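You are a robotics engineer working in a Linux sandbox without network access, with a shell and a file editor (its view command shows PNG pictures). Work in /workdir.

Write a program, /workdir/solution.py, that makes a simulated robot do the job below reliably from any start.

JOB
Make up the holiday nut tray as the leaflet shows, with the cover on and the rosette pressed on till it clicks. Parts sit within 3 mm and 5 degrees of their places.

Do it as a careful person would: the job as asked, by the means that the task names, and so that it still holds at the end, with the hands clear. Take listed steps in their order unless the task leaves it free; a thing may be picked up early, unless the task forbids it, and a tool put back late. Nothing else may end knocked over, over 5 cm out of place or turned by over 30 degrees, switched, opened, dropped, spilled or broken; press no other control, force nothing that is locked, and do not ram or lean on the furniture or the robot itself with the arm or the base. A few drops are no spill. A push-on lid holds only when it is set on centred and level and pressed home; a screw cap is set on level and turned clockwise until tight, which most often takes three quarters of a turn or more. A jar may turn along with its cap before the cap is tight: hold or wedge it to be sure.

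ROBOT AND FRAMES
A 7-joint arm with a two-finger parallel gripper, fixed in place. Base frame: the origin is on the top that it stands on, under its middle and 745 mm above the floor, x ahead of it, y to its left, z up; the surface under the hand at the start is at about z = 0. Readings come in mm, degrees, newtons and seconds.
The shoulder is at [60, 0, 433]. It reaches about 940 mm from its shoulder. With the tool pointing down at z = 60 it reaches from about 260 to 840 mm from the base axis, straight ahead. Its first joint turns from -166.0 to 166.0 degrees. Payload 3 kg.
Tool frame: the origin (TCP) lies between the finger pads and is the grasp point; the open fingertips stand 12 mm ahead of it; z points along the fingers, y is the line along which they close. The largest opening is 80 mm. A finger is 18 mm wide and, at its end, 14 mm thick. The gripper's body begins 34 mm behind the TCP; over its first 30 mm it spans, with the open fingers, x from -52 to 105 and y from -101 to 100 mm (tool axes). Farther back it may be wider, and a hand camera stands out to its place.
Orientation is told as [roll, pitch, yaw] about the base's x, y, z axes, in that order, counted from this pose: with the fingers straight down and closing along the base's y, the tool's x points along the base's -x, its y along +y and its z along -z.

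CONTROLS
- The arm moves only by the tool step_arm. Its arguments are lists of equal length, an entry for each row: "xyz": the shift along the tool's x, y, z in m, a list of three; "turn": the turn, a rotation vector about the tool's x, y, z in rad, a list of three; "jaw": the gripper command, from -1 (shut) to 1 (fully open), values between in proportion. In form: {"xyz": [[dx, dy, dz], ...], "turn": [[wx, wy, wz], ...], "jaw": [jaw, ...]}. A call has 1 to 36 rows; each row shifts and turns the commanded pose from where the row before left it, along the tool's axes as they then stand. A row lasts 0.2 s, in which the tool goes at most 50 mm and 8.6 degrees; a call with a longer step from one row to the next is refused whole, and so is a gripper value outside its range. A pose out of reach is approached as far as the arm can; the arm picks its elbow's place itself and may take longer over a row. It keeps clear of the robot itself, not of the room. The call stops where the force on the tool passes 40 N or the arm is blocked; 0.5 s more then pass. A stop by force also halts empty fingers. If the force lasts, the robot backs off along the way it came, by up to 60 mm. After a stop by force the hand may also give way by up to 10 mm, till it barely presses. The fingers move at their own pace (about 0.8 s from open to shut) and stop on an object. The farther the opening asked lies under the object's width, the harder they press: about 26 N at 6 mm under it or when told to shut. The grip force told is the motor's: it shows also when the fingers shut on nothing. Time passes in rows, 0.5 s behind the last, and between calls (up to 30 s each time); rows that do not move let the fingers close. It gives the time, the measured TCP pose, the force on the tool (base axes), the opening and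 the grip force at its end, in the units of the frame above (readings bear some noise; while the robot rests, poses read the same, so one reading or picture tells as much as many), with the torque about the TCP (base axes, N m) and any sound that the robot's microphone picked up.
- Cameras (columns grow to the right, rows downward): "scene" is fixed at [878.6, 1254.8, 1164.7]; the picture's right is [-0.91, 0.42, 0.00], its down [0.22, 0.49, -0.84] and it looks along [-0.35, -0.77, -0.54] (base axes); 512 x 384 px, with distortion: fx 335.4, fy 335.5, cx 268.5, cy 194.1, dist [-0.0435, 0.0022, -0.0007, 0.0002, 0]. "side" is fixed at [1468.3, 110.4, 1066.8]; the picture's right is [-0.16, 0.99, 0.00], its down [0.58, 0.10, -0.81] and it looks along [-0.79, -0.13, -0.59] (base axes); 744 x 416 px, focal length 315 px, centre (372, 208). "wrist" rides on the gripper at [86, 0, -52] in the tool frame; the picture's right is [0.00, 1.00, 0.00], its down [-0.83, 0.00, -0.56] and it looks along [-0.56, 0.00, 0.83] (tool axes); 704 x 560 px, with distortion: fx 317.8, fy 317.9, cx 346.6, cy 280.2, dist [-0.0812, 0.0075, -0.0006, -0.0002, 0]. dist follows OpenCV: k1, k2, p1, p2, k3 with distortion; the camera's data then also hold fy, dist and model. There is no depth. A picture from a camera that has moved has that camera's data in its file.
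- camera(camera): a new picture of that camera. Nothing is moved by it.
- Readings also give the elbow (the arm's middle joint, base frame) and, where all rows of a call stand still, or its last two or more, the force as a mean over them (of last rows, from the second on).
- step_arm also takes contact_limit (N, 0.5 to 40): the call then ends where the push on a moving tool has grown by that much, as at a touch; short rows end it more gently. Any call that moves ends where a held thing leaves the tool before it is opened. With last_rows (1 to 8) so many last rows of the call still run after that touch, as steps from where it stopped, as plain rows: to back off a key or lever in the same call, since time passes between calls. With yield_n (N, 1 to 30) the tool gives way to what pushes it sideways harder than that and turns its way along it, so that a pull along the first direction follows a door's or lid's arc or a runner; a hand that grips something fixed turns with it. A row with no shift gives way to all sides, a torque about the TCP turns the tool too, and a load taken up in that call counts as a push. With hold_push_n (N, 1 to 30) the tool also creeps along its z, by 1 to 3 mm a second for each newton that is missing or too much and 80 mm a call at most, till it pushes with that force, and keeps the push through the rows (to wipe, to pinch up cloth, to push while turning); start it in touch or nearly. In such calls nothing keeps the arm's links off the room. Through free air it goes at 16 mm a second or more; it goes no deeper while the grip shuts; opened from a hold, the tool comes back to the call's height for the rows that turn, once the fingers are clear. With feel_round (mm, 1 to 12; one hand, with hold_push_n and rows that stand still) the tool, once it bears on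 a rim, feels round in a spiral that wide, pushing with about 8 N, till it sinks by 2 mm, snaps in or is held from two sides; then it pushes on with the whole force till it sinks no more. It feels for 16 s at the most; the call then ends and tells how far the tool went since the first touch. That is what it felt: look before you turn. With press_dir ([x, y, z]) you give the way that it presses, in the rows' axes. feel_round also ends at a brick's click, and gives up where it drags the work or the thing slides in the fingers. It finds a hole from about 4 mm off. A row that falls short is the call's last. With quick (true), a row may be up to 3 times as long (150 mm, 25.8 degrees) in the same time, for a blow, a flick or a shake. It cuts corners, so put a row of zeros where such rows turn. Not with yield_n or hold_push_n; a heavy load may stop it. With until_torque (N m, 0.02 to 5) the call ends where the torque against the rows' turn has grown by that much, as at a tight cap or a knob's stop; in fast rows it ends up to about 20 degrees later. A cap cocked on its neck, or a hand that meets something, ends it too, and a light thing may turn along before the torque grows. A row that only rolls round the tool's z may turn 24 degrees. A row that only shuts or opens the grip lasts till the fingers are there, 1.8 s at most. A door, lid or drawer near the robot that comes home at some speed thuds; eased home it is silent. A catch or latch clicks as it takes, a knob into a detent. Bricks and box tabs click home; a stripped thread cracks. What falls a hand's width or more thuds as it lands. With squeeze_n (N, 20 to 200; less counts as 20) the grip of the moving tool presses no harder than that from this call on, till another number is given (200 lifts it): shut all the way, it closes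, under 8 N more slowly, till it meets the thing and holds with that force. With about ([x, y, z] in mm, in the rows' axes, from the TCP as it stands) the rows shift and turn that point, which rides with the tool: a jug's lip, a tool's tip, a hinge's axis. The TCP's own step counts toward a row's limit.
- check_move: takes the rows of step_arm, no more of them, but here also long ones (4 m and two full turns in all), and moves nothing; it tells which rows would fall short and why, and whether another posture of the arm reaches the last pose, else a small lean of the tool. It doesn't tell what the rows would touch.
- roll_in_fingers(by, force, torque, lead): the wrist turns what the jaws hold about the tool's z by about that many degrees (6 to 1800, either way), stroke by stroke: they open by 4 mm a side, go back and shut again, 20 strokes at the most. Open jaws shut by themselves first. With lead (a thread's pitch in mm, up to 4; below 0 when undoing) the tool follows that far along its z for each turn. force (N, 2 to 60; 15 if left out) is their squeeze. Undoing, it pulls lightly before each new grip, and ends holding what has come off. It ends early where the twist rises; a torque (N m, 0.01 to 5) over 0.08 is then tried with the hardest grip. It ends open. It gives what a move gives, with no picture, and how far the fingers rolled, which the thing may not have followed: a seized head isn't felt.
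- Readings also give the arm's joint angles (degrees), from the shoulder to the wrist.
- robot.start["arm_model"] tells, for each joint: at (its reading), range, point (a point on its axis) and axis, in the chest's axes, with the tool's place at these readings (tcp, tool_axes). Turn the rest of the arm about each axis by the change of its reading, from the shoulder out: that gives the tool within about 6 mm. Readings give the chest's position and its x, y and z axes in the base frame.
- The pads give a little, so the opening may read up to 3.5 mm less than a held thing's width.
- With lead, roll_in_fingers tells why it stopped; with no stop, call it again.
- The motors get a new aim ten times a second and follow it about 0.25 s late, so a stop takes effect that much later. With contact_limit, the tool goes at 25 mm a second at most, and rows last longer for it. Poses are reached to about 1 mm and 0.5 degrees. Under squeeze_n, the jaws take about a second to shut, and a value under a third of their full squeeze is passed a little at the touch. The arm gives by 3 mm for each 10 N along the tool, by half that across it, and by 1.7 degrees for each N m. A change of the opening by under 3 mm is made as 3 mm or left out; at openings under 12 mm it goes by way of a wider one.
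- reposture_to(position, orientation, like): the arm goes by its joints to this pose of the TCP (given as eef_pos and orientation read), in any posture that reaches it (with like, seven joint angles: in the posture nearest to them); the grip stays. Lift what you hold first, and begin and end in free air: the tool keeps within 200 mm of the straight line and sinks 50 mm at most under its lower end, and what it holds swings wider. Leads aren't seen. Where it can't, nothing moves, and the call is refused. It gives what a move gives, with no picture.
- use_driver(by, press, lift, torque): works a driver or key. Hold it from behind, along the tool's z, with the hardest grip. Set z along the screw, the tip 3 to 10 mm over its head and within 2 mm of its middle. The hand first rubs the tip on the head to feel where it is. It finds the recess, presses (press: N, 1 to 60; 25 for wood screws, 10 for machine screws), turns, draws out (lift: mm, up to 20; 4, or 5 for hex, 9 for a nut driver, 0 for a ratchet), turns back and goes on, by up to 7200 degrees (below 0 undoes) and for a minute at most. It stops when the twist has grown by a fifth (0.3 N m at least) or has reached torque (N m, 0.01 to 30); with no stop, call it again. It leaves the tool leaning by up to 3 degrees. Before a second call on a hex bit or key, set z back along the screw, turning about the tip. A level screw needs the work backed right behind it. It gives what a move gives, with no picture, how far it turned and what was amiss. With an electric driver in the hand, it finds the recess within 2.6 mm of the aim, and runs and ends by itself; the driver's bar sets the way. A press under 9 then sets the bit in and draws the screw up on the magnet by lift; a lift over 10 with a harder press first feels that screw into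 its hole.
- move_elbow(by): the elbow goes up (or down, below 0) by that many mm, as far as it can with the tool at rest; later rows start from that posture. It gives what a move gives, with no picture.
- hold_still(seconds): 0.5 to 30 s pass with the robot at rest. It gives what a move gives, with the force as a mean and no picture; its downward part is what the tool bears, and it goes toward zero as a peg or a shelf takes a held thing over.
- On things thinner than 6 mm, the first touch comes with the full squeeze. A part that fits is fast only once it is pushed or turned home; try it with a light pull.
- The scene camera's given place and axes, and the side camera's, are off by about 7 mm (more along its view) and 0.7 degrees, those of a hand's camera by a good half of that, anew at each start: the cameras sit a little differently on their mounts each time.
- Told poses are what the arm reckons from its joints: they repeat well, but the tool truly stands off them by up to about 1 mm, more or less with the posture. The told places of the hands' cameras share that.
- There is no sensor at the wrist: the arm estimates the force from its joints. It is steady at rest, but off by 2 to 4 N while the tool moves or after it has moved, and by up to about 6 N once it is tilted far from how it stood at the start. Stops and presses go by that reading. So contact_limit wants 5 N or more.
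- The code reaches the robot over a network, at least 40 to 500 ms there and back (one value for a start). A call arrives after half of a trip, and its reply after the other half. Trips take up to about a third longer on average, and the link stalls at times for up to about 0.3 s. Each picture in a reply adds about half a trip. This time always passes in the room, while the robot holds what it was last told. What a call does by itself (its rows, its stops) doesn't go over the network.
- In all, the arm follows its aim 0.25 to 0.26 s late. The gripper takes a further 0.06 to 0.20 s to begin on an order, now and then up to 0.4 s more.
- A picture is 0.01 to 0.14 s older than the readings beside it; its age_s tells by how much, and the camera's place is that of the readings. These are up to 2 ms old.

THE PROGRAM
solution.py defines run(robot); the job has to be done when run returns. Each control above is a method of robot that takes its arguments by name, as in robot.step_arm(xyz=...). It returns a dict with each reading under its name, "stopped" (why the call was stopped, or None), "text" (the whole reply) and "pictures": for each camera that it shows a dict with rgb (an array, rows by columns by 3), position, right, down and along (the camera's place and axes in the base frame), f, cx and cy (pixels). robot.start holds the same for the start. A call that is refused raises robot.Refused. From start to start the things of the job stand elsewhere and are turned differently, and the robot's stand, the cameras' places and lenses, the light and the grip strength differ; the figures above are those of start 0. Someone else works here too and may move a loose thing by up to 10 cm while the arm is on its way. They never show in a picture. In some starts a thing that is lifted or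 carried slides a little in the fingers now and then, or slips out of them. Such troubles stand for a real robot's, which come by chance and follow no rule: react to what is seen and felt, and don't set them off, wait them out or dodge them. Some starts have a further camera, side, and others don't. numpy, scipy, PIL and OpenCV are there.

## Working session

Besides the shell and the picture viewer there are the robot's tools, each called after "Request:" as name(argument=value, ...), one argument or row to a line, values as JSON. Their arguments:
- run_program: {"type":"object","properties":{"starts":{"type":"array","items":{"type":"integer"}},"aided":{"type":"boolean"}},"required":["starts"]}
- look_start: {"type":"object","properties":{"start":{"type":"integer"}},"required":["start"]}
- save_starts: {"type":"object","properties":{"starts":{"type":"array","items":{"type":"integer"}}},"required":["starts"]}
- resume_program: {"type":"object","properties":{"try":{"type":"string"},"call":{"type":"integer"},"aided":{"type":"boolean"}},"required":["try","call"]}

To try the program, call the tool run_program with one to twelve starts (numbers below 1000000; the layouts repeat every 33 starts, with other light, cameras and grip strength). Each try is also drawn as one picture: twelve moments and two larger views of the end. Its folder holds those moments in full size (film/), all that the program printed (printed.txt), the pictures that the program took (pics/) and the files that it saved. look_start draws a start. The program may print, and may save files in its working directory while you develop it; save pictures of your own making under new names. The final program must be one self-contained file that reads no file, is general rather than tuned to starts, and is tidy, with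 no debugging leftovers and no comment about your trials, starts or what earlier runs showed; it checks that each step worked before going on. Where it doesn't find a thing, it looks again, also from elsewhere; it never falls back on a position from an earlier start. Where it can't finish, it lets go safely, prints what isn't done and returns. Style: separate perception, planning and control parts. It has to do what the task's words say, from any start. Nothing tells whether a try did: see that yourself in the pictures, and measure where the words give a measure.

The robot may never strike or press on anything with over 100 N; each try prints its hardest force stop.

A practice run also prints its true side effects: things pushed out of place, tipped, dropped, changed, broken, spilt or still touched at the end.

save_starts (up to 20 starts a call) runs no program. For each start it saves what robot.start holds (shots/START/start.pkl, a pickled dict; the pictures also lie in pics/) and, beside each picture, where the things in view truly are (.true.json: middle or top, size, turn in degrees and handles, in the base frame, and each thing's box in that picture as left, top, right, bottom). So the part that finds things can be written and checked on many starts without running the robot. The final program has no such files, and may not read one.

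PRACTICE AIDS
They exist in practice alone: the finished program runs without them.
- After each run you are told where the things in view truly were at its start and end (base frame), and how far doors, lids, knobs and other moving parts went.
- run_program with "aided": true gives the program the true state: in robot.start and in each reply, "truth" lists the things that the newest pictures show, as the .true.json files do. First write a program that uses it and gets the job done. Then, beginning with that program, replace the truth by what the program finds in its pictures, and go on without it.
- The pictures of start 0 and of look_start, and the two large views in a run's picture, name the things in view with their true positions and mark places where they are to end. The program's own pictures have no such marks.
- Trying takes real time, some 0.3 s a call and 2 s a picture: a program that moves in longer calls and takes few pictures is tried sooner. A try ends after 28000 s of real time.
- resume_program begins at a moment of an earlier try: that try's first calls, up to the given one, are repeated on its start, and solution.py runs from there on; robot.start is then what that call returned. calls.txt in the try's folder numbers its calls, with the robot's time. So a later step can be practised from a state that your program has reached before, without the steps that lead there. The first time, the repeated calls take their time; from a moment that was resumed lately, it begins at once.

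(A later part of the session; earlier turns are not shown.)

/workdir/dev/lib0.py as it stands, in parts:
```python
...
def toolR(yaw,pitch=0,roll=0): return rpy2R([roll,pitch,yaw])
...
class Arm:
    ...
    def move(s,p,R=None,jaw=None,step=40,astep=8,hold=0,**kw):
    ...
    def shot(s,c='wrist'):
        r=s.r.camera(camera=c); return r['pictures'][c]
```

View /workdir/pics/a.png

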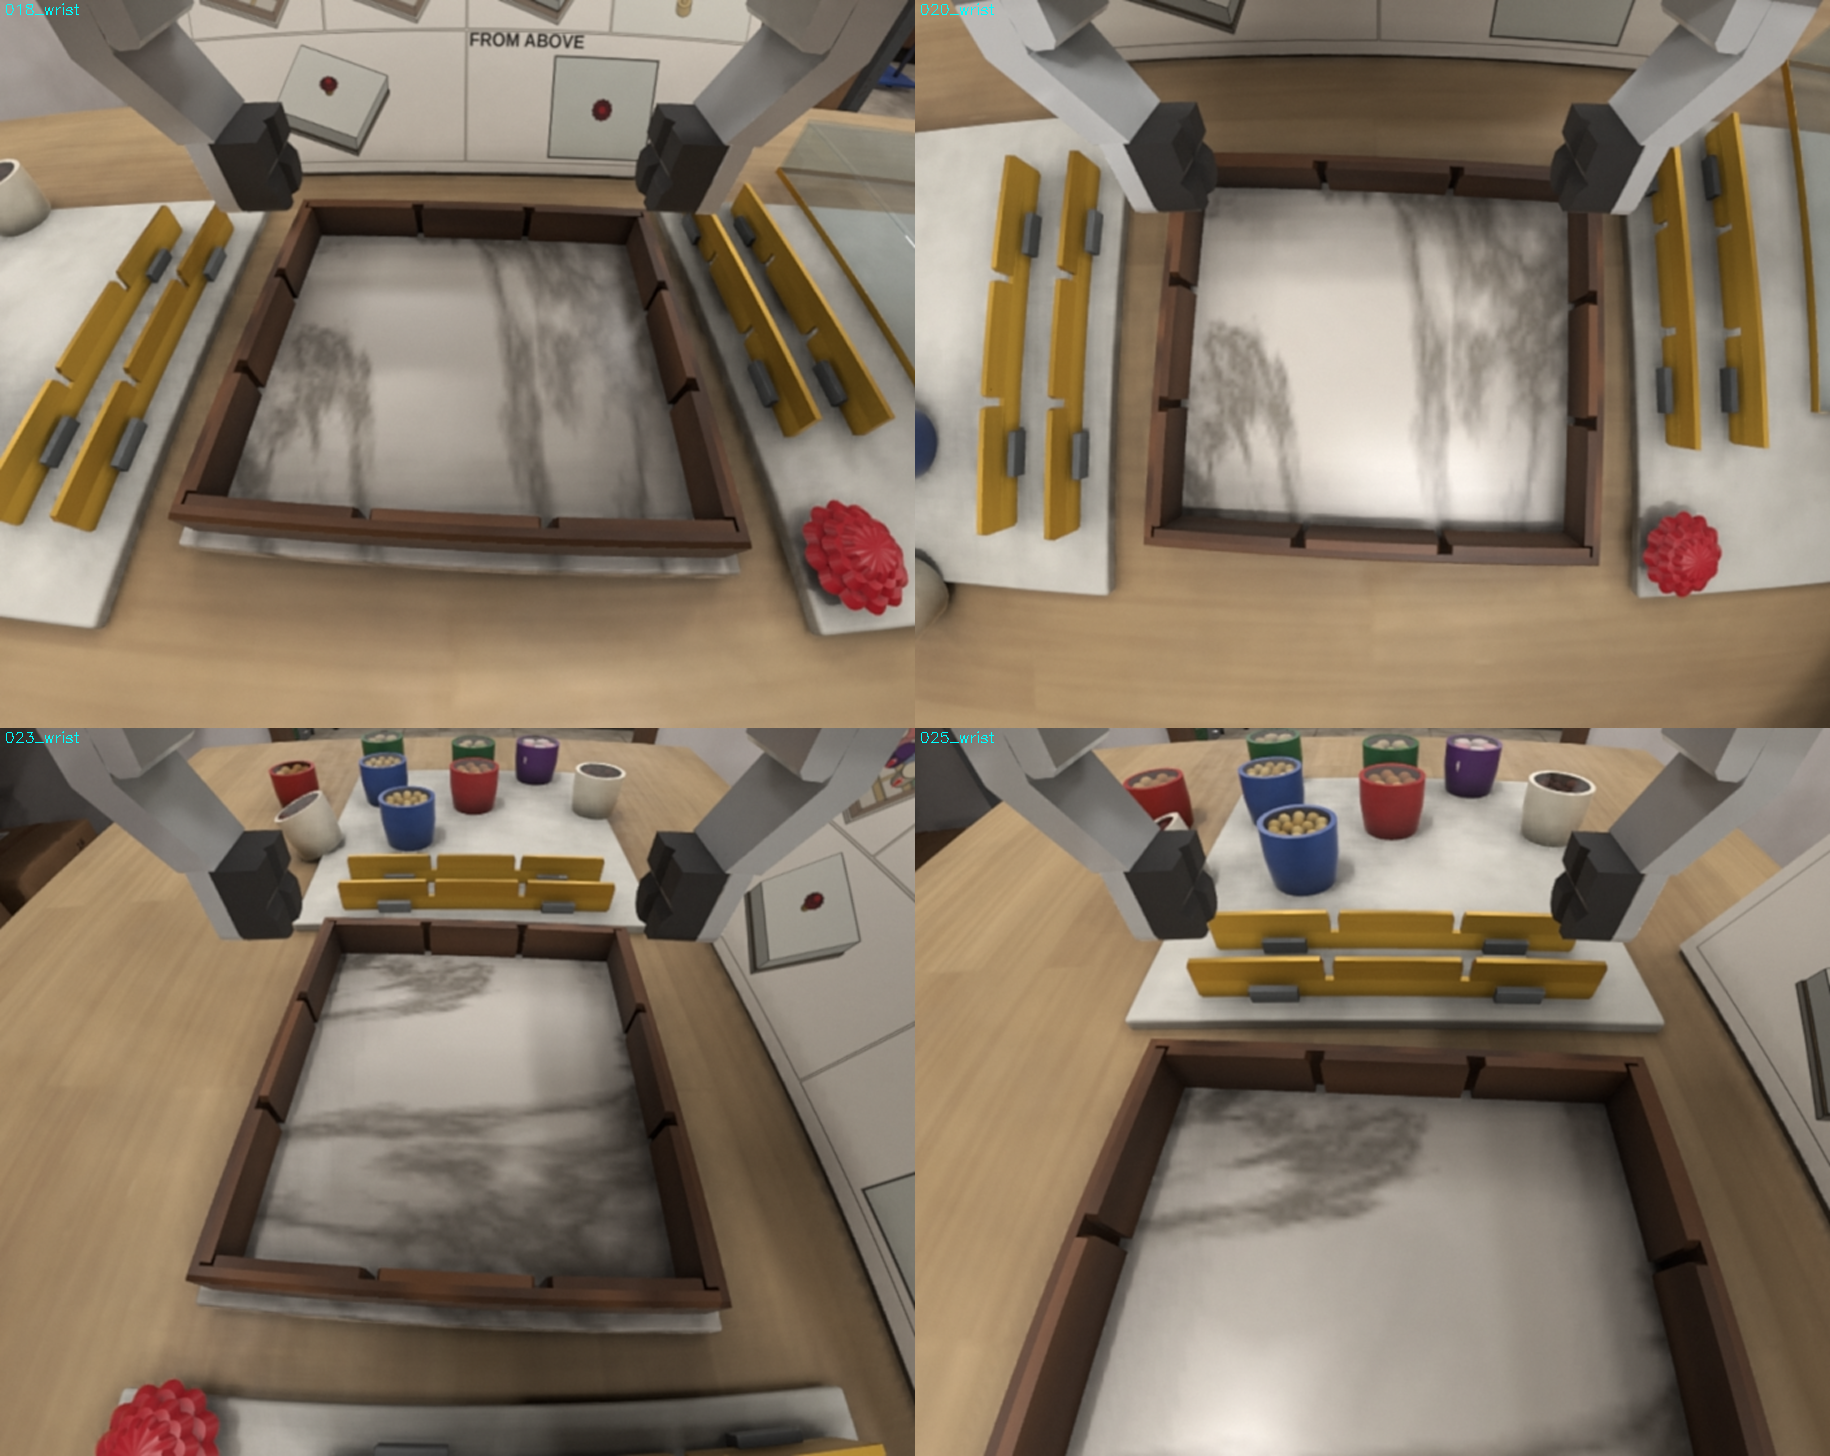

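View /workdir/pics/b.png

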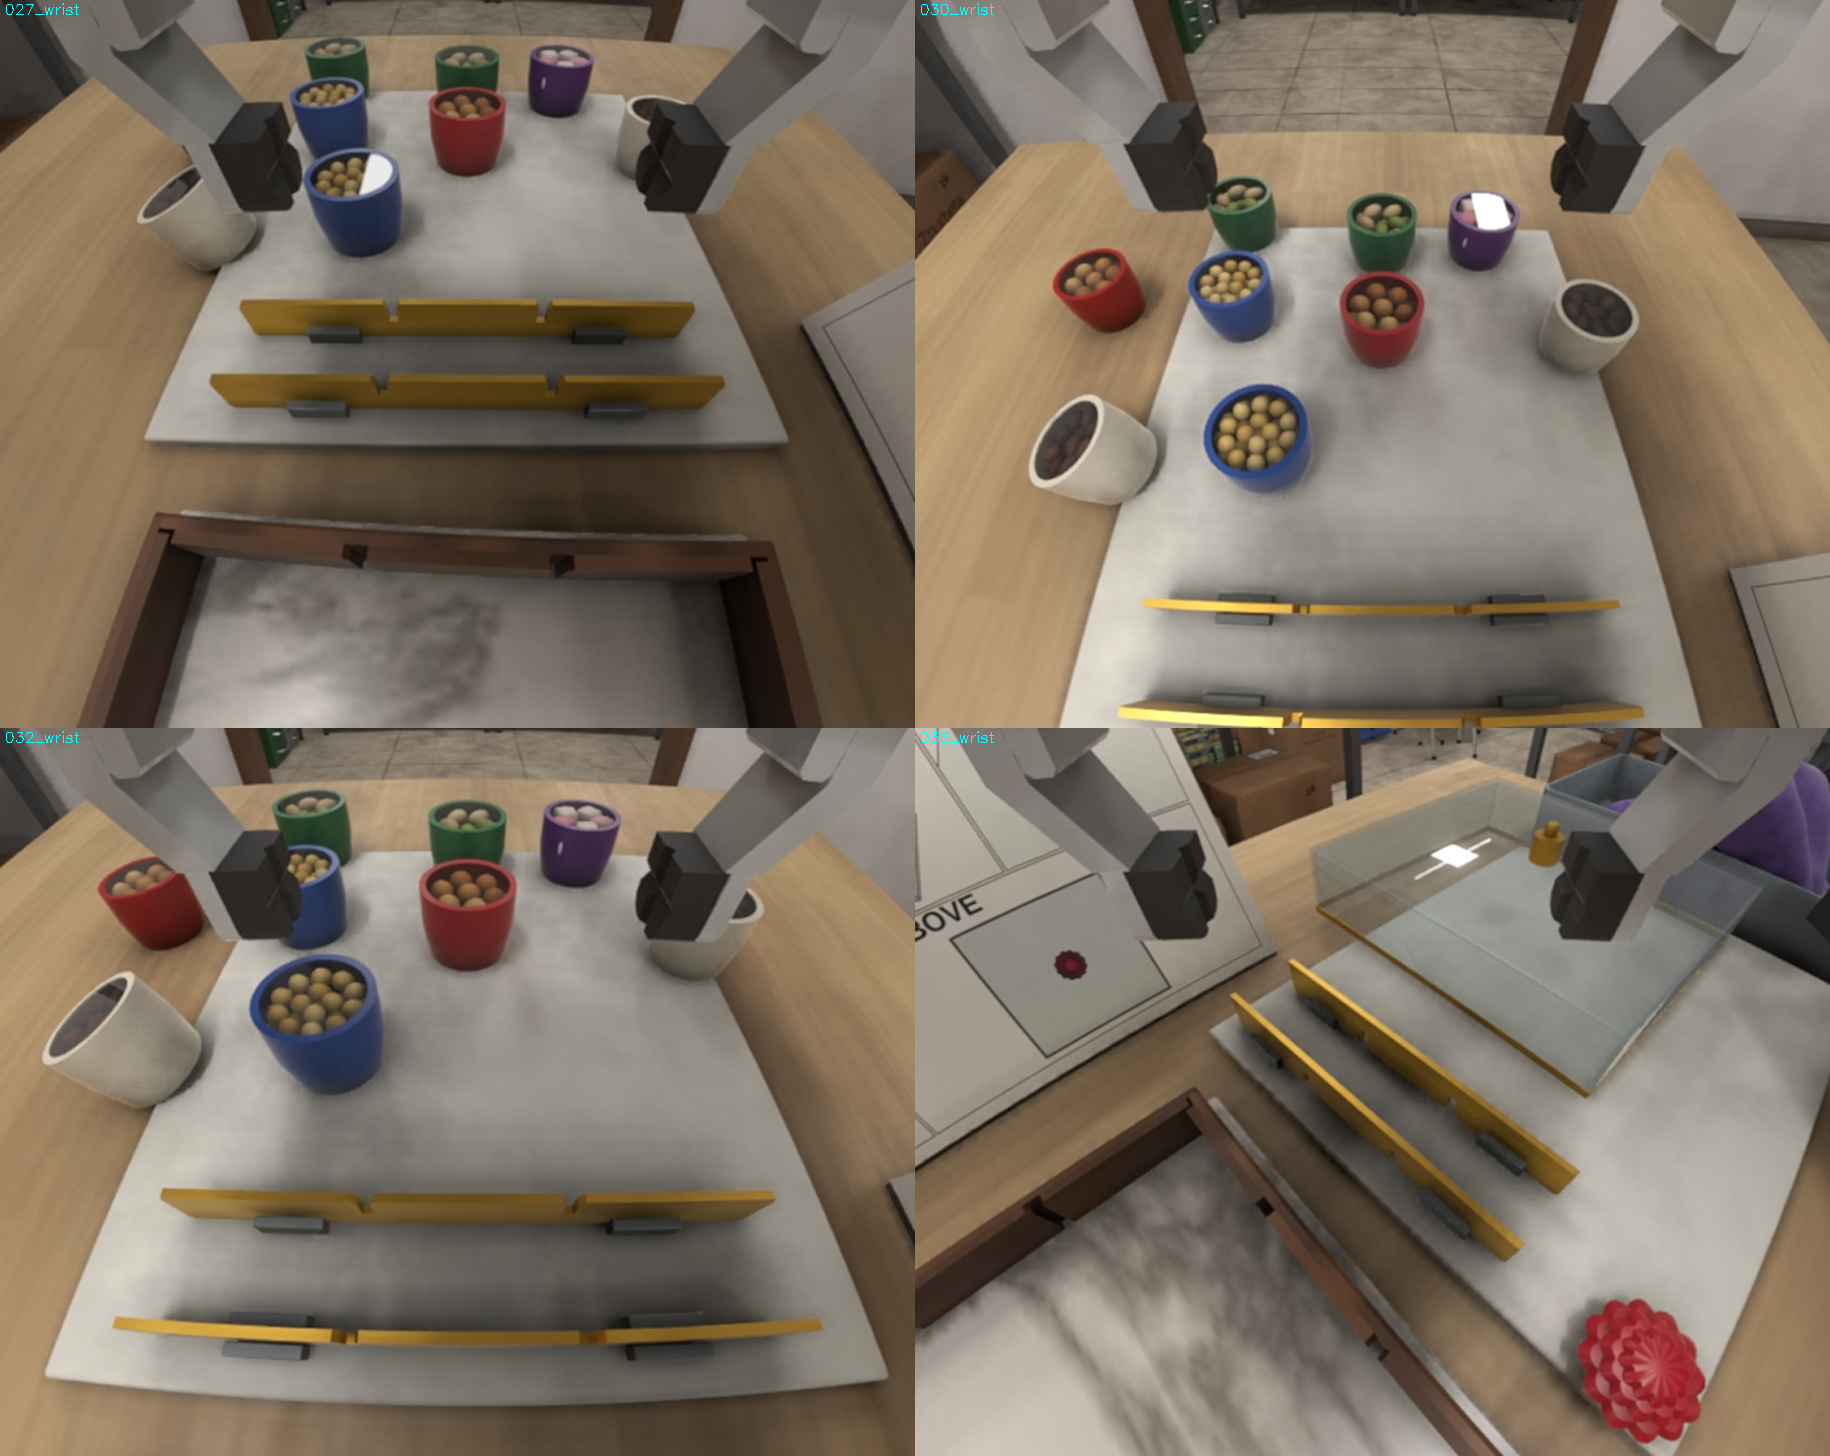

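View /workdir/pics/c.png

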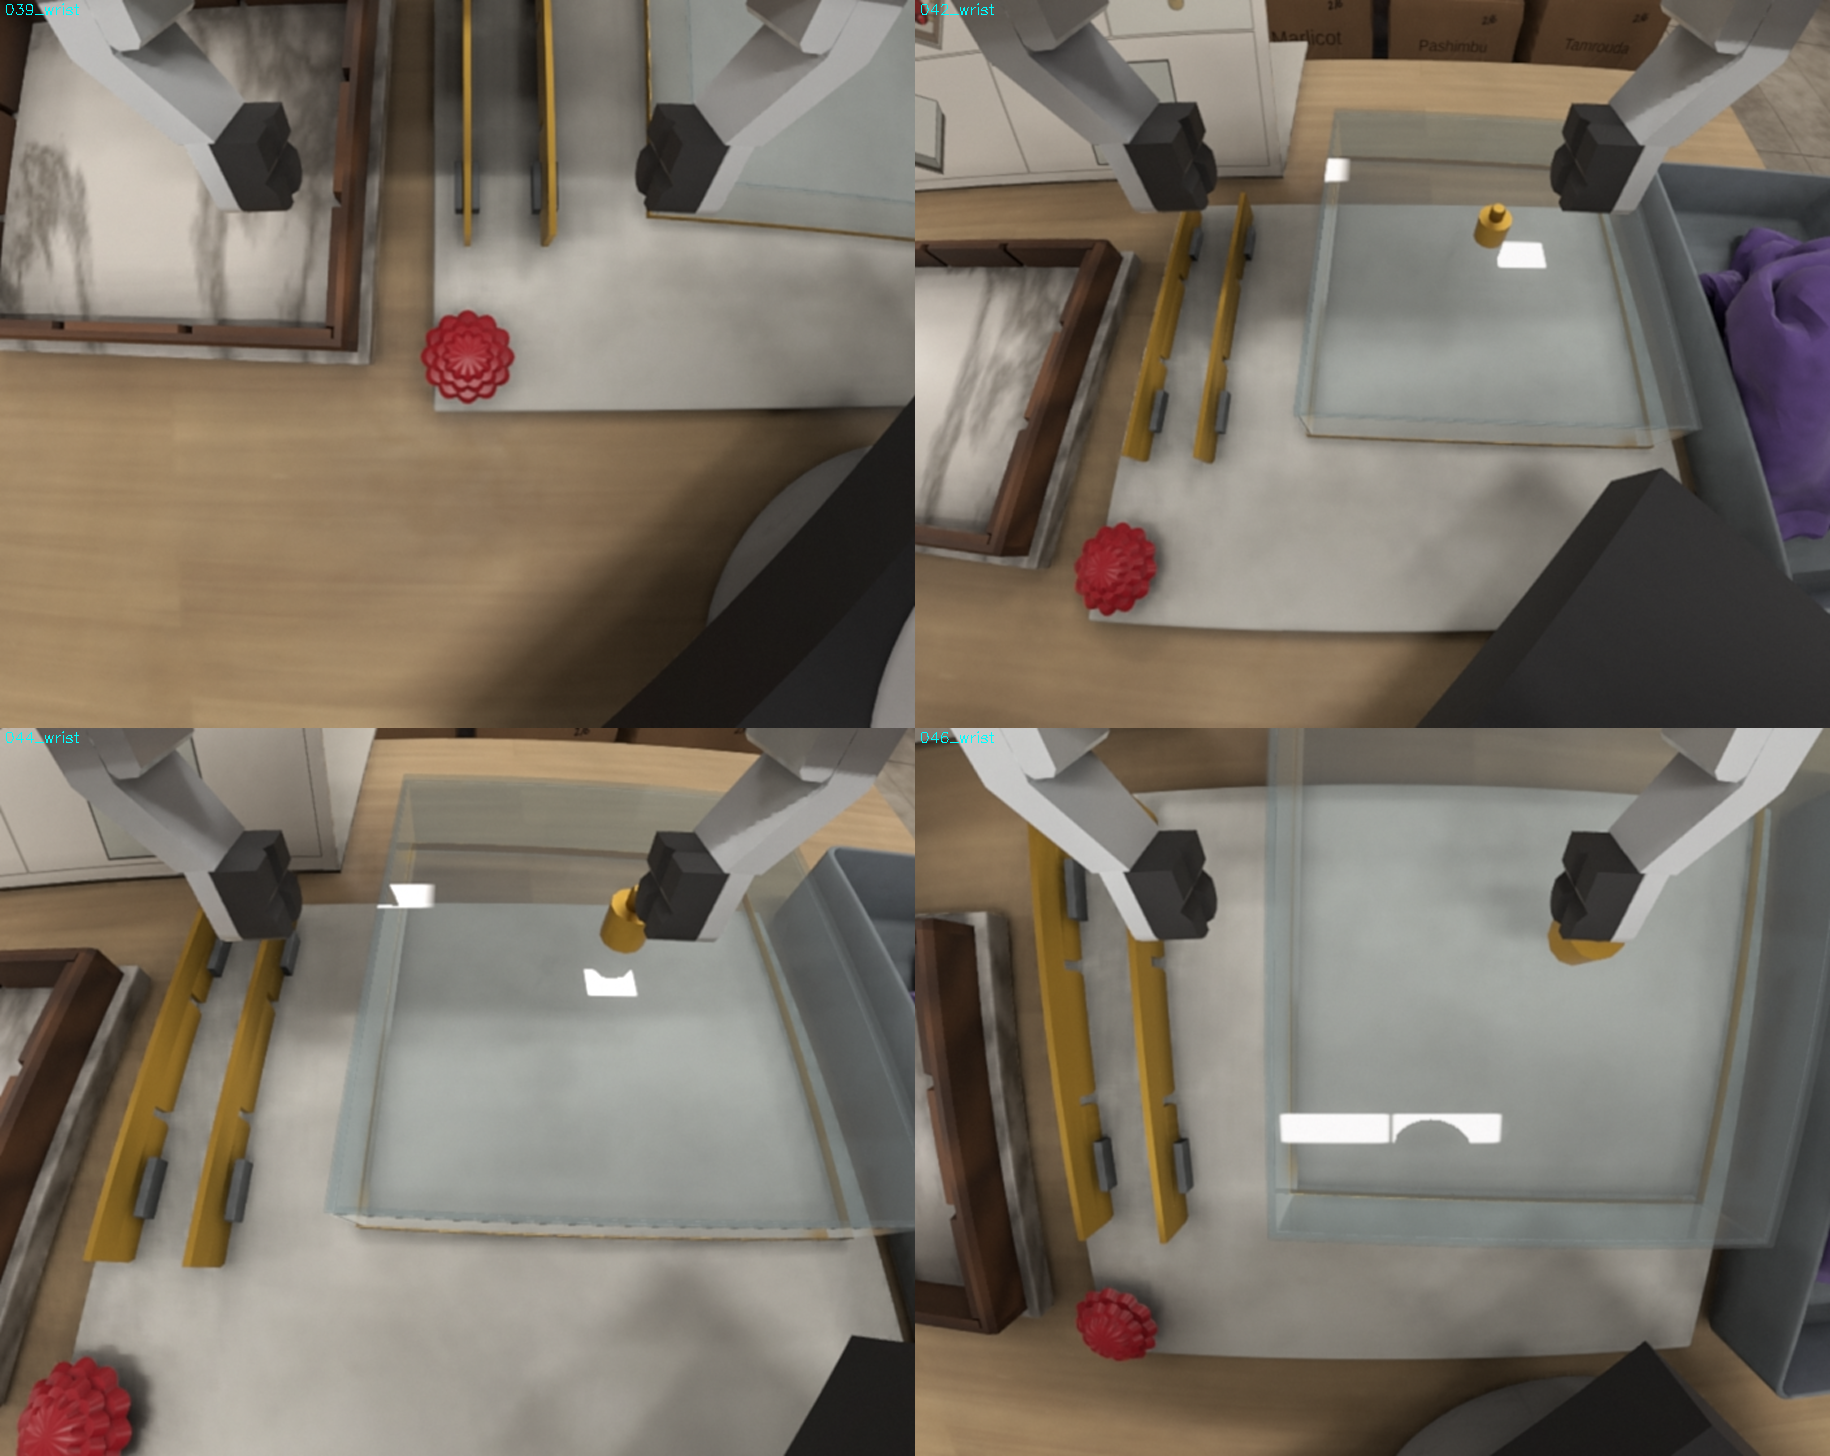

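```bash
cd /workdir; cat > dev/cam.py <<'E'
import numpy as np, cv2, json
class Cam:
    def __init__(s,d,rgb=None):
        s.p=np.array(d['position'],float); R=np.array([d['right'],d['down'],d['along']],float).T
        u,_,v=np.linalg.svd(R); s.R=u@v
        s.f=d['f']; s.fy=d.get('fy',d['f']); s.cx=d['cx']; s.cy=d['cy']; s.dist=np.array(d.get('dist',[0]*5),float); s.rgb=d.get('rgb',rgb)
        s.K=np.array([[s.f,0,s.cx],[0,s.fy,s.cy],[0,0,1]])
    def proj(s,P):
        q=(np.asarray(P,float)-s.p)@s.R; x=q[...,0]/q[...,2]; y=q[...,1]/q[...,2]; r=x*x+y*y; k1,k2,p1,p2,k3=s.dist
        g=1+r*(k1+r*(k2+r*k3))
        return np.stack([s.f*(x*g+2*p1*x*y+p2*(r+2*x*x))+s.cx,s.fy*(y*g+p1*(r+2*y*y)+2*p2*x*y)+s.cy],-1)
    def ray(s,uv):
        n=cv2.undistortPointsIter(np.array(uv,float).reshape(-1,1,2),s.K,s.dist,None,None,(3,30,1e-9)).reshape(-1,2)
        return np.c_[n,np.ones(len(n))]@s.R.T
    def onz(s,uv,z):
        r=s.ray(uv); return s.p+r*((z-s.p[2])/r[:,2])[:,None]
def load(f):
    return Cam(json.load(open(f+'.json')),cv2.imread(f+'.png')[...,::-1].copy())
def ortho(c,o,ex,ey,xr,yr,res):
    xs=np.arange(xr[0],xr[1],res); ys=np.arange(yr[1],yr[0],-res)
    P=np.array(o)+xs[None,:,None]*np.array(ex)+ys[:,None,None]*np.array(ey)
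    uv=c.proj(P).astype(np.float32)
    return cv2.remap(c.rgb,uv[...,0],uv[...,1],cv2.INTER_CUBIC)
E
python3 - <<'E'
import sys; sys.path.insert(0,'dev')
from cam import *
P='runs/004_start0/pics/'
def crop(f,x0,y0,x1,y1,s,g=0.7):
    im=cv2.imread(P+f+'_wrist.png')[::-1,::-1][y0:y1,x0:x1]
    im=(255*(im/255.)**g).astype(np.uint8)
    return cv2.resize(im,None,fx=s,fy=s,interpolation=cv2.INTER_CUBIC)
a=crop('027',100,380,340,480,4); b=crop('014',230,330,470,430,4); c=crop('023',120,380,360,480,4); d=crop('025',90,330,330,430,4); e=crop('039',100,200,340,300,4); f=crop('027',110,70,350,170,4)
g=crop('018',110,350,350,450,4);h=crop('012',300,370,540,470,4)
cv2.imwrite('pics/a.png',np.vstack([np.hstack([a,b]),np.hstack([c,d]),np.hstack([e,f]),np.hstack([g,h])]))
E
python3 - <<'E'
import pickle
for s in range(33):
    d=pickle.load(open(f'/workdir/shots/{s}/start.pkl','rb'))
    w=d['pictures']['wrist']; import numpy as np
    sc=d['pictures']['scene']
    print(s,w['rgb'].shape[:2],w['f'],w['cx'],w['cy'],w.get('dist',[0])[0],w.get('model'),np.round(w['position']-d['eef_pos'],1),w['along'],'|',sc['rgb'].shape[:2],sc['f'],sc['position'],sc.get('model'))
E
```

```text
0 (560, 704) 317.8 346.6 280.2 -0.0812 radial [-86.4   0.1  52.6] [ 5.605e-01  7.000e-04 -8.281e-01] | (384, 512) 335.4 [ 878.6 1254.8 1164.7] radial
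1 (560, 704) 317.8 346.6 280.2 -0.0812 radial [-83.7  -0.3  49.3] [ 0.5642 -0.0012 -0.8257] | (384, 512) 435.6 [1608.9 1085.8 1465.9] radial
2 (560, 704) 317.8 346.6 280.2 -0.0812 radial [-86.5   0.2  52.9] [ 5.644e-01 -7.000e-04 -8.255e-01] | (384, 512) 229.6 [396.5 645.4 713.1] radial
3 (560, 704) 317.8 346.6 280.2 -0.0812 radial [-86.2   0.   52.6] [ 5.605e-01 -3.000e-04 -8.282e-01] | (384, 512) 287.6 [ 423.6 1127.1 1085.1] radial
4 (560, 704) 317.8 346.6 280.2 -0.0812 radial [-87.2   0.3  52.7] [ 0.5624 -0.0014 -0.8269] | (384, 512) 460.0 [ 615.4 1473.7  902.8] radial
5 (560, 704) 317.8 346.6 280.2 -0.0812 radial [-86.7  -0.3  52.8] [ 0.5622 -0.0014 -0.827 ] | (384, 512) 310.3 [ 351.7 1144.8  964.7] radial
6 (560, 704) 317.8 346.6 280.2 -0.0812 radial [-87.1  -0.1  52.8] [ 5.611e-01  3.000e-04 -8.277e-01] | (384, 512) 228.7 [402.8 645.2 553.9] radial
7 (560, 704) 317.8 346.6 280.2 -0.0812 radial [-86.5  -0.4  52.3] [ 0.563   0.     -0.8264] | (384, 512) 423.2 [-569.3 1041.4  975. ] radial
8 (560, 704) 317.8 346.6 280.2 -0.0812 radial [-86.1  -0.4  52.3] [ 5.618e-01  3.000e-04 -8.272e-01] | (384, 512) 341.3 [ 731.1 1271.4 1196.5] radial
9 (560, 704) 317.8 346.6 280.2 -0.0812 radial [-86.4  -0.7  52.7] [ 5.619e-01 -8.000e-04 -8.272e-01] | (384, 512) 286.5 [ 337.  1193.1 1129.2] radial
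10 (560, 704) 317.8 346.6 280.2 -0.0812 radial [-86.9   0.1  52.9] [ 5.637e-01  8.000e-04 -8.260e-01] | (384, 512) 377.1 [ 235.7 1657.   878.4] radial
11 (560, 704) 317.8 346.6 280.2 -0.0812 radial [-86.1  -0.3  52. ] [ 0.5633 -0.0009 -0.8263] | (384, 512) 329.4 [ 348.1 1384.8 1461.9] radial
12 (560, 704) 317.8 346.6 280.2 -0.0812 radial [-86.5  -0.6  52.7] [ 0.5623  0.0022 -0.827 ] | (384, 512) 335.3 [ 351.7 1404.2 1447.7] radial
13 (560, 704) 317.8 346.6 280.2 -0.0812 radial [-86.9   0.3  52.2] [ 5.619e-01  8.000e-04 -8.272e-01] | (384, 512) 415.8 [  58.8 1966.5 1468.6] radial
14 (560, 704) 317.8 346.6 280.2 -0.0812 radial [-86.   -0.1  53.1] [ 0.5622 -0.0019 -0.827 ] | (384, 512) 236.7 [  50.2 -645.   712.5] radial
15 (560, 704) 317.8 346.6 280.2 -0.0812 radial [-86.   -0.3  52.7] [ 5.634e-01  2.000e-04 -8.262e-01] | (384, 512) 411.0 [  47.4 1987.3 1417.6] radial
16 (560, 704) 317.8 346.6 280.2 -0.0812 radial [-86.3  -0.2  52.8] [ 0.5629  0.0015 -0.8266] | (384, 512) 425.5 [ 187.9 2010.9 1207.7] radial
17 (560, 704) 317.8 346.6 280.2 -0.0812 radial [-86.   -0.5  52.8] [ 5.617e-01  2.000e-04 -8.273e-01] | (384, 512) 348.1 [  62.9 1689.7 1046.4] radial
18 (560, 704) 317.8 346.6 280.2 -0.0812 radial [-86.8   0.4  52.3] [ 0.5622 -0.001  -0.8271] | (384, 512) 287.9 [ 595.8 1024.   944.6] radial
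19 (560, 704) 317.8 346.6 280.2 -0.0812 radial [-88.    0.3  51.6] [ 5.620e-01  2.000e-04 -8.272e-01] | (384, 512) 387.0 [ 480.4 1418.9 1579.4] radial
20 (560, 704) 317.8 346.6 280.2 -0.0812 radial [-87.8  -0.3  51.9] [ 5.627e-01 -3.000e-04 -8.267e-01] | (384, 512) 448.6 [ 913.7 1245.5  783. ] radial
21 (560, 704) 317.8 346.6 280.2 -0.0812 radial [-86.   -0.5  53. ] [ 5.614e-01  3.000e-04 -8.276e-01] | (384, 512) 447.5 [ 284.1 2020.5  925.3] radial
22 (560, 704) 317.8 346.6 280.2 -0.0812 radial [-86.1  -0.5  52.4] [ 0.5622  0.0025 -0.827 ] | (384, 512) 290.5 [ 510.6 1069.4 1000.5] radial
23 (560, 704) 317.8 346.6 280.2 -0.0812 radial [-86.4  -0.6  52.9] [ 5.617e-01  6.000e-04 -8.274e-01] | (384, 512) 323.6 [-181.5 1681.4 1235.9] radial
24 (560, 704) 317.8 346.6 280.2 -0.0812 radial [-86.1   0.2  52.7] [ 0.5618  0.001  -0.8273] | (384, 512) 322.6 [ 432.3 1222.9  738.9] radial
25 (560, 704) 317.8 346.6 280.2 -0.0812 radial [-86.4  -0.4  52.7] [ 0.5617 -0.0009 -0.8274] | (384, 512) 465.7 [ 592.6 1628.8 1044.7] radial
26 (560, 704) 317.8 346.6 280.2 -0.0812 radial [-86.8  -0.2  52.6] [ 0.5626  0.0011 -0.8267] | (384, 512) 374.4 [ 290.7 1539.6 1036.3] radial
27 (560, 704) 317.8 346.6 280.2 -0.0812 radial [-86.2  -0.5  52.7] [ 0.563  -0.0019 -0.8264] | (384, 512) 364.8 [ 209.1 1673.2  812.6] radial
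28 (560, 704) 317.8 346.6 280.2 -0.0812 radial [-86.7  -0.8  53. ] [ 5.629e-01  5.000e-04 -8.266e-01] | (384, 512) 327.3 [ 601.5 1268.3 1375.7] radial
29 (560, 704) 317.8 346.6 280.2 -0.0812 radial [-86.4   0.2  52.7] [ 0.5636  0.     -0.8261] | (384, 512) 357.6 [ 341.2 1449.  1391.2] radial
30 (560, 704) 317.8 346.6 280.2 -0.0812 radial [-87.7  -0.4  52.4] [ 0.5639  0.0011 -0.8259] | (384, 512) 420.9 [ 568.1 1809.6 1508.2] radial
31 (560, 704) 317.8 346.6 280.2 -0.0812 radial [-86.   -0.2  52.7] [ 5.618e-01 -7.000e-04 -8.272e-01] | (384, 512) 350.0 [1362.1  510.  1231.5] radial
32 (560, 704) 317.8 346.6 280.2 -0.0812 radial [-86.2   0.6  52.5] [ 5.611e-01  5.000e-04 -8.277e-01] | (384, 512) 281.0 [1084.4  841.8  658.9] radial
```

View /workdir/pics/a.png

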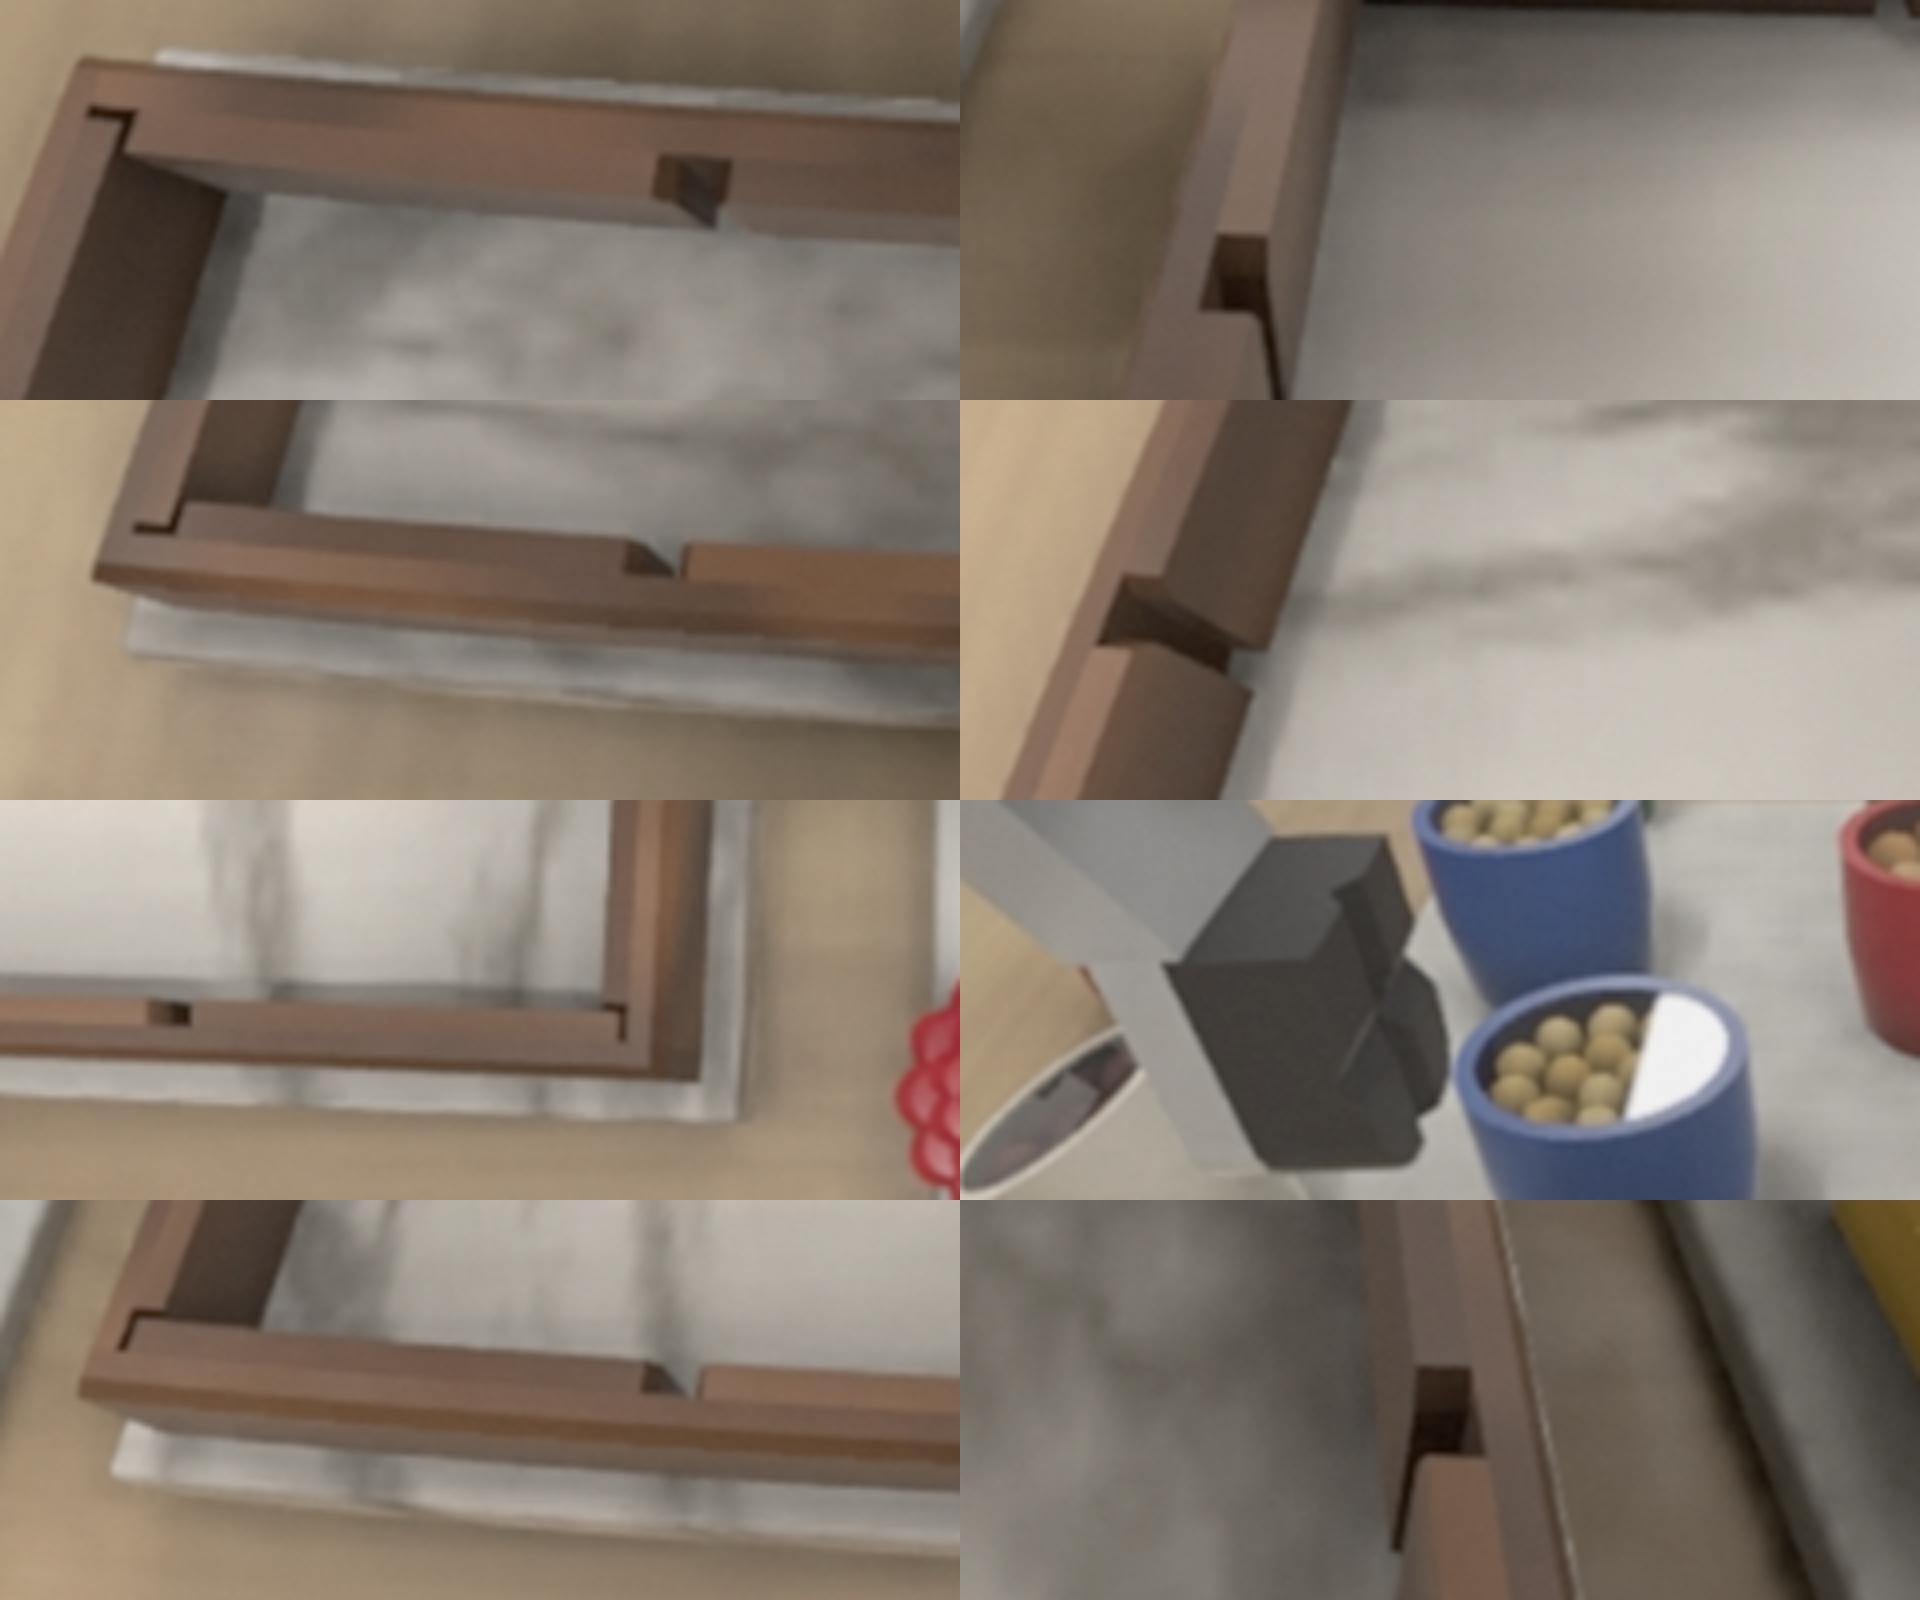

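```bash
cd /workdir; cat >> dev/lib0.py <<'E'
def rows_between(p0,R0_,way):
    xyz=[];turn=[]
    for p,R in way:
        p=np.array(p,float)
        xyz.append((R0_.T@(p-p0)/1000).tolist()); turn.append(Rot.from_matrix(R0_.T@R).as_rotvec().tolist()); p0,R0_=p,R
    return dict(xyz=xyz,turn=turn,jaw=[1.0]*len(xyz))
def lean(yaw,az,t):
    "tool of given yaw, fingers leaned by t toward azimuth az"
    ax=np.array([np.sin(np.radians(az)),-np.cos(np.radians(az)),0])
    return Rot.from_rotvec(ax*np.radians(t)).as_matrix()@toolR(yaw)
E
cat dev/lib0.py > solution.py; cat >> solution.py <<'E'
def run(robot):
    import time
    a=Arm(robot)
    print([m for m in dir(robot) if not m.startswith('_')])
    def chk(name,way):
        t=time.time()
        try: r=robot.check_move(**rows_between(a.p,a.R,way))
        except robot.Refused as e: print(name,'REFUSED',e); return
        print('##',name,round(time.time()-t,2),{k:v for k,v in r.items() if k not in('truth','pictures','text')},'\n',r['text'])
    a.move([450,0,200],toolR(0),hold=2)
    for yaw in (0,90,180,-90):
        for t in (0,-20):
            chk(f'near yaw{yaw} t{t}',[([400,0,60],toolR(yaw/2))]+[([x,0,50],lean(yaw,0,t)) for x in (380,320,300,280,260,240,220,200)])
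    for yaw,t in ((0,0),(0,20),(0,35),(180,20),(180,35),(180,45)):
        chk(f'far yaw{yaw} t{t}',[([600,0,100],toolR(yaw/2))]+[([x,0,42],lean(yaw,0,t)) for x in (700,820,840,860,870,880,890,900,910,920)])
    # small moves
    p=np.array([450,50,120.])
    a.move(p,toolR(0),hold=3)
    for d in ([.3,0,0],[.3,0,0],[.3,0,0],[-.3,0,0],[-.3,0,0],[0,.5,0],[0,.5,0],[0,-1,0],[0,0,-1],[0,0,-10],[0,0,-10],[0,0,0]):
        p=p+d; a.move(p,hold=1)
    for y in (.2,.4,.6,.2):
        a.move(p,toolR(y),hold=1)
    r=robot.hold_still(seconds=2); print(r['text'])
    for j in (0.25,-0.25,-0.6,-1,1):
        a.move(p,jaw=j,hold=0); a.shot()
    a.move([450,0,200],toolR(90),hold=1); a.shot()
    a.move([420,0,200],toolR(180),hold=1); a.shot()
    a.move([400,100,200],toolR(190),hold=1); a.shot()
    a.move([400,-100,200],toolR(170),hold=1); a.shot()
    a.move([380,0,130],toolR(180),hold=1); a.shot()
    a.shot('scene'); a.shot('side')
E
```

```text
(no output)
```

Request:
run_program(
  starts=[0],
  aided=true,
)

```text
start 0: the program ran to its end; ended at 58 s after 55 calls; force stops 0; side effects: none; picture: runs/005_start0/film.png
truly, at the start (base frame, mm): marble tray middle [460.0, 94.0, 18.0], turned -137.0 degrees; long divider middle [605.0, 229.0, 19.0], turned -45.0 degrees; short divider middle [381.0, -44.0, 19.0], turned -45.0 degrees; long divider middle [578.0, 202.0, 19.0], turned -45.0 degrees; short divider middle [354.0, -71.0, 19.0], turned -45.0 degrees; hazelnut cup middle [711.0, 335.0, 27.0], turned -135.0 degrees; chickpea cup middle [660.0, 413.0, 27.0], turned 52.0 degrees; pistachio cup middle [712.0, 482.0, 27.0], turned -148.0 degrees; raisin cup middle [550.0, 378.0, 25.0], turned -52.0 degrees; turkish delight cup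 middle [822.0, 345.0, 27.0], turned -90.0 degrees; raisin cup middle [795.0, 246.0, 27.0], turned 144.0 degrees; pistachio cup middle [768.0, 392.0, 27.0], turned -135.0 degrees; chickpea cup middle [615.0, 321.0, 27.0], turned -171.0 degrees; hazelnut cup middle [601.0, 493.0, 19.0], turned 143.0 degrees; tray cover middle [267.0, -204.0, 42.0], turned 133.0 degrees; rosette middle [280.0, 57.0, 19.0], turned -135.0 degrees
truly, at the end (base frame, mm): marble tray middle [460.0, 94.0, 18.0], turned -137.0 degrees; long divider middle [605.0, 229.0, 19.0], turned -45.0 degrees; short divider middle [381.0, -44.0, 19.0], turned -45.0 degrees; long divider middle [578.0, 202.0, 19.0], turned -45.0 degrees; short divider middle [354.0, -71.0, 19.0], turned -45.0 degrees; hazelnut cup middle [711.0, 335.0, 27.0], turned -135.0 degrees; chickpea cup middle [660.0, 413.0, 27.0], turned 52.0 degrees; pistachio cup middle [712.0, 482.0, 27.0], turned -148.0 degrees; raisin cup middle [550.0, 378.0, 25.0], turned -52.0 degrees; turkish delight cup middle [822.0, 345.0, 27.0], turned -90.0 degrees; raisin cup middle [795.0, 246.0, 27.0], turned 144.0 degrees; pistachio cup middle [768.0, 392.0, 27.0], turned -135.0 degrees; chickpea cup middle [615.0, 321.0, 27.0], turned -171.0 degrees; hazelnut cup middle [601.0, 493.0, 19.0], turned 143.0 degrees; tray cover middle [267.0, -204.0, 42.0], turned 133.0 degrees; rosette middle [280.0, 57.0, 19.0], turned -135.0 degrees
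5, -0.1, -1.1] 79.9 None [9.2, 24.7, -0.6, 153.0, 5.7, 2.4, 3.0] [] 25.7
move [450.3  50.   99. ] [0.  0.  0.4] -> [450.0, 50.0, 98.6] [0.0, 0.0, 0.5] [0.8, 0.3, -0.9] 79.9 None [9.1, 24.7, -0.6, 153.0, 5.4, 2.4, 2.6] [] 27.0
move [450.3  50.   99. ] [0.  0.  0.6] -> [450.0, 50.0, 98.6] [0.0, 0.0, 0.5] [0.7, 0.1, -0.9] 79.9 None [9.1, 24.7, -0.6, 153.0, 5.4, 2.4, 2.6] [] 28.2
move [450.3  50.   99. ] [0.  0.  0.2] -> [450.0, 50.0, 98.6] [0.0, 0.0, 0.0] [0.5, 0.5, -0.9] 79.9 None [9.2, 24.7, -0.6, 152.9, 5.7, 2.4, 3.0] [] 29.5
time: 32.3
eef_pos: [450.0, 50.1, 98.6]
orientation: [0.0, 0.0, 0.0]
contact_force: [0.7, 0.6, -0.9]
mean force: [0.64, 0.48, -0.94]
ft_torque: [0.09, 0.06, -0.06]
finger_gap: 79.9
finger_force: 0.1
joint angles: [9.2, 24.7, -0.6, 152.9, 5.7, 2.4, 3.0]
elbow: [264.1, 32.0, 685.8]
chest position: [0.0, -0.0, 432.9]
chest axes: [[1.0, 0.0, 0.0], [0.0, 1.0, 0.0], [0.0, 0.0, 1.0]]
move [450.3  50.   99. ] [0.  0.  0.2] -> [450.0, 50.1, 98.5] [0.0, 0.0, 0.0] [0.6, 0.7, -1.0] 50.0 None [9.2, 24.7, -0.6, 152.9, 5.7, 2.4, 3.0] [] 33.8
move [450.3  50.   99. ] [0.  0.  0.2] -> [450.0, 50.1, 98.5] [0.0, 0.0, 0.0] [0.7, 0.3, -1.0] 30.0 None [9.2, 24.7, -0.6, 152.9, 5.7, 2.4, 3.0] [] 35.6
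move [450.3  50.   99. ] [0.  0.  0.2] -> [450.0, 50.1, 98.5] [0.0, 0.0, 0.0] [0.7, 0.3, -0.9] 15.9 None [9.2, 24.7, -0.6, 152.9, 5.7, 2.4, 3.0] [] 37.4
move [450.3  50.   99. ] [0.  0.  0.2] -> [450.0, 50.1, 98.5] [0.0, 0.0, 0.0] [0.6, 0.5, -1.0] 0.0 None [9.2, 24.7, -0.6, 152.9, 5.7, 2.4, 3.0] [] 39.1
move [450.3  50.   99. ] [0.  0.  0.2] -> [450.0, 50.1, 98.4] [0.0, 0.0, 0.0] [0.6, 0.3, -1.0] 79.7 None [9.2, 24.7, -0.6, 152.9, 5.7, 2.4, 3.0] [] 41.4
move [450.   0. 200.] [ 0.  0. 90.] -> [449.7, -0.2, 199.6] [0.1, 0.2, 89.8] [0.6, -1.3, -2.8] 79.7 None [-20.4, 3.5, 19.6, 157.9, -4.3, 19.0, -86.5] [] 45.3
move [420.   0. 200.] [  0.   0. 180.] -> [419.6, -0.3, 199.4] [0.1, 0.1, 179.9] [-0.5, 0.5, -0.6] 79.7 None [-22.3, -0.4, 22.4, 163.4, 0.1, 16.8, -180.0] [] 49.4
move [400. 100. 200.] [   0.    0. -170.] -> [399.4, 100.7, 199.8] [0.0, 0.2, -169.9] [0.4, -1.3, -1.6] 79.7 None [-13.0, -1.4, 30.1, 164.5, 2.3, 16.5, -175.1] [] 51.5
move [ 400. -100.  200.] [  0.   0. 170.] -> [399.8, -100.3, 199.7] [0.0, -0.1, 170.2] [-1.1, -0.3, -2.3] 79.7 None [-27.7, -1.1, 11.4, 164.2, 0.5, 16.9, -187.0] [] 54.1
move [380.   0. 130.] [  0.   0. 180.] -> [380.1, -0.1, 129.5] [0.2, -0.1, 179.9] [-0.3, -0.1, -0.2] 79.7 None [-5.3, 13.6, -0.7, 166.3, -22.7, 0.1, -163.1] [] 56.4
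```

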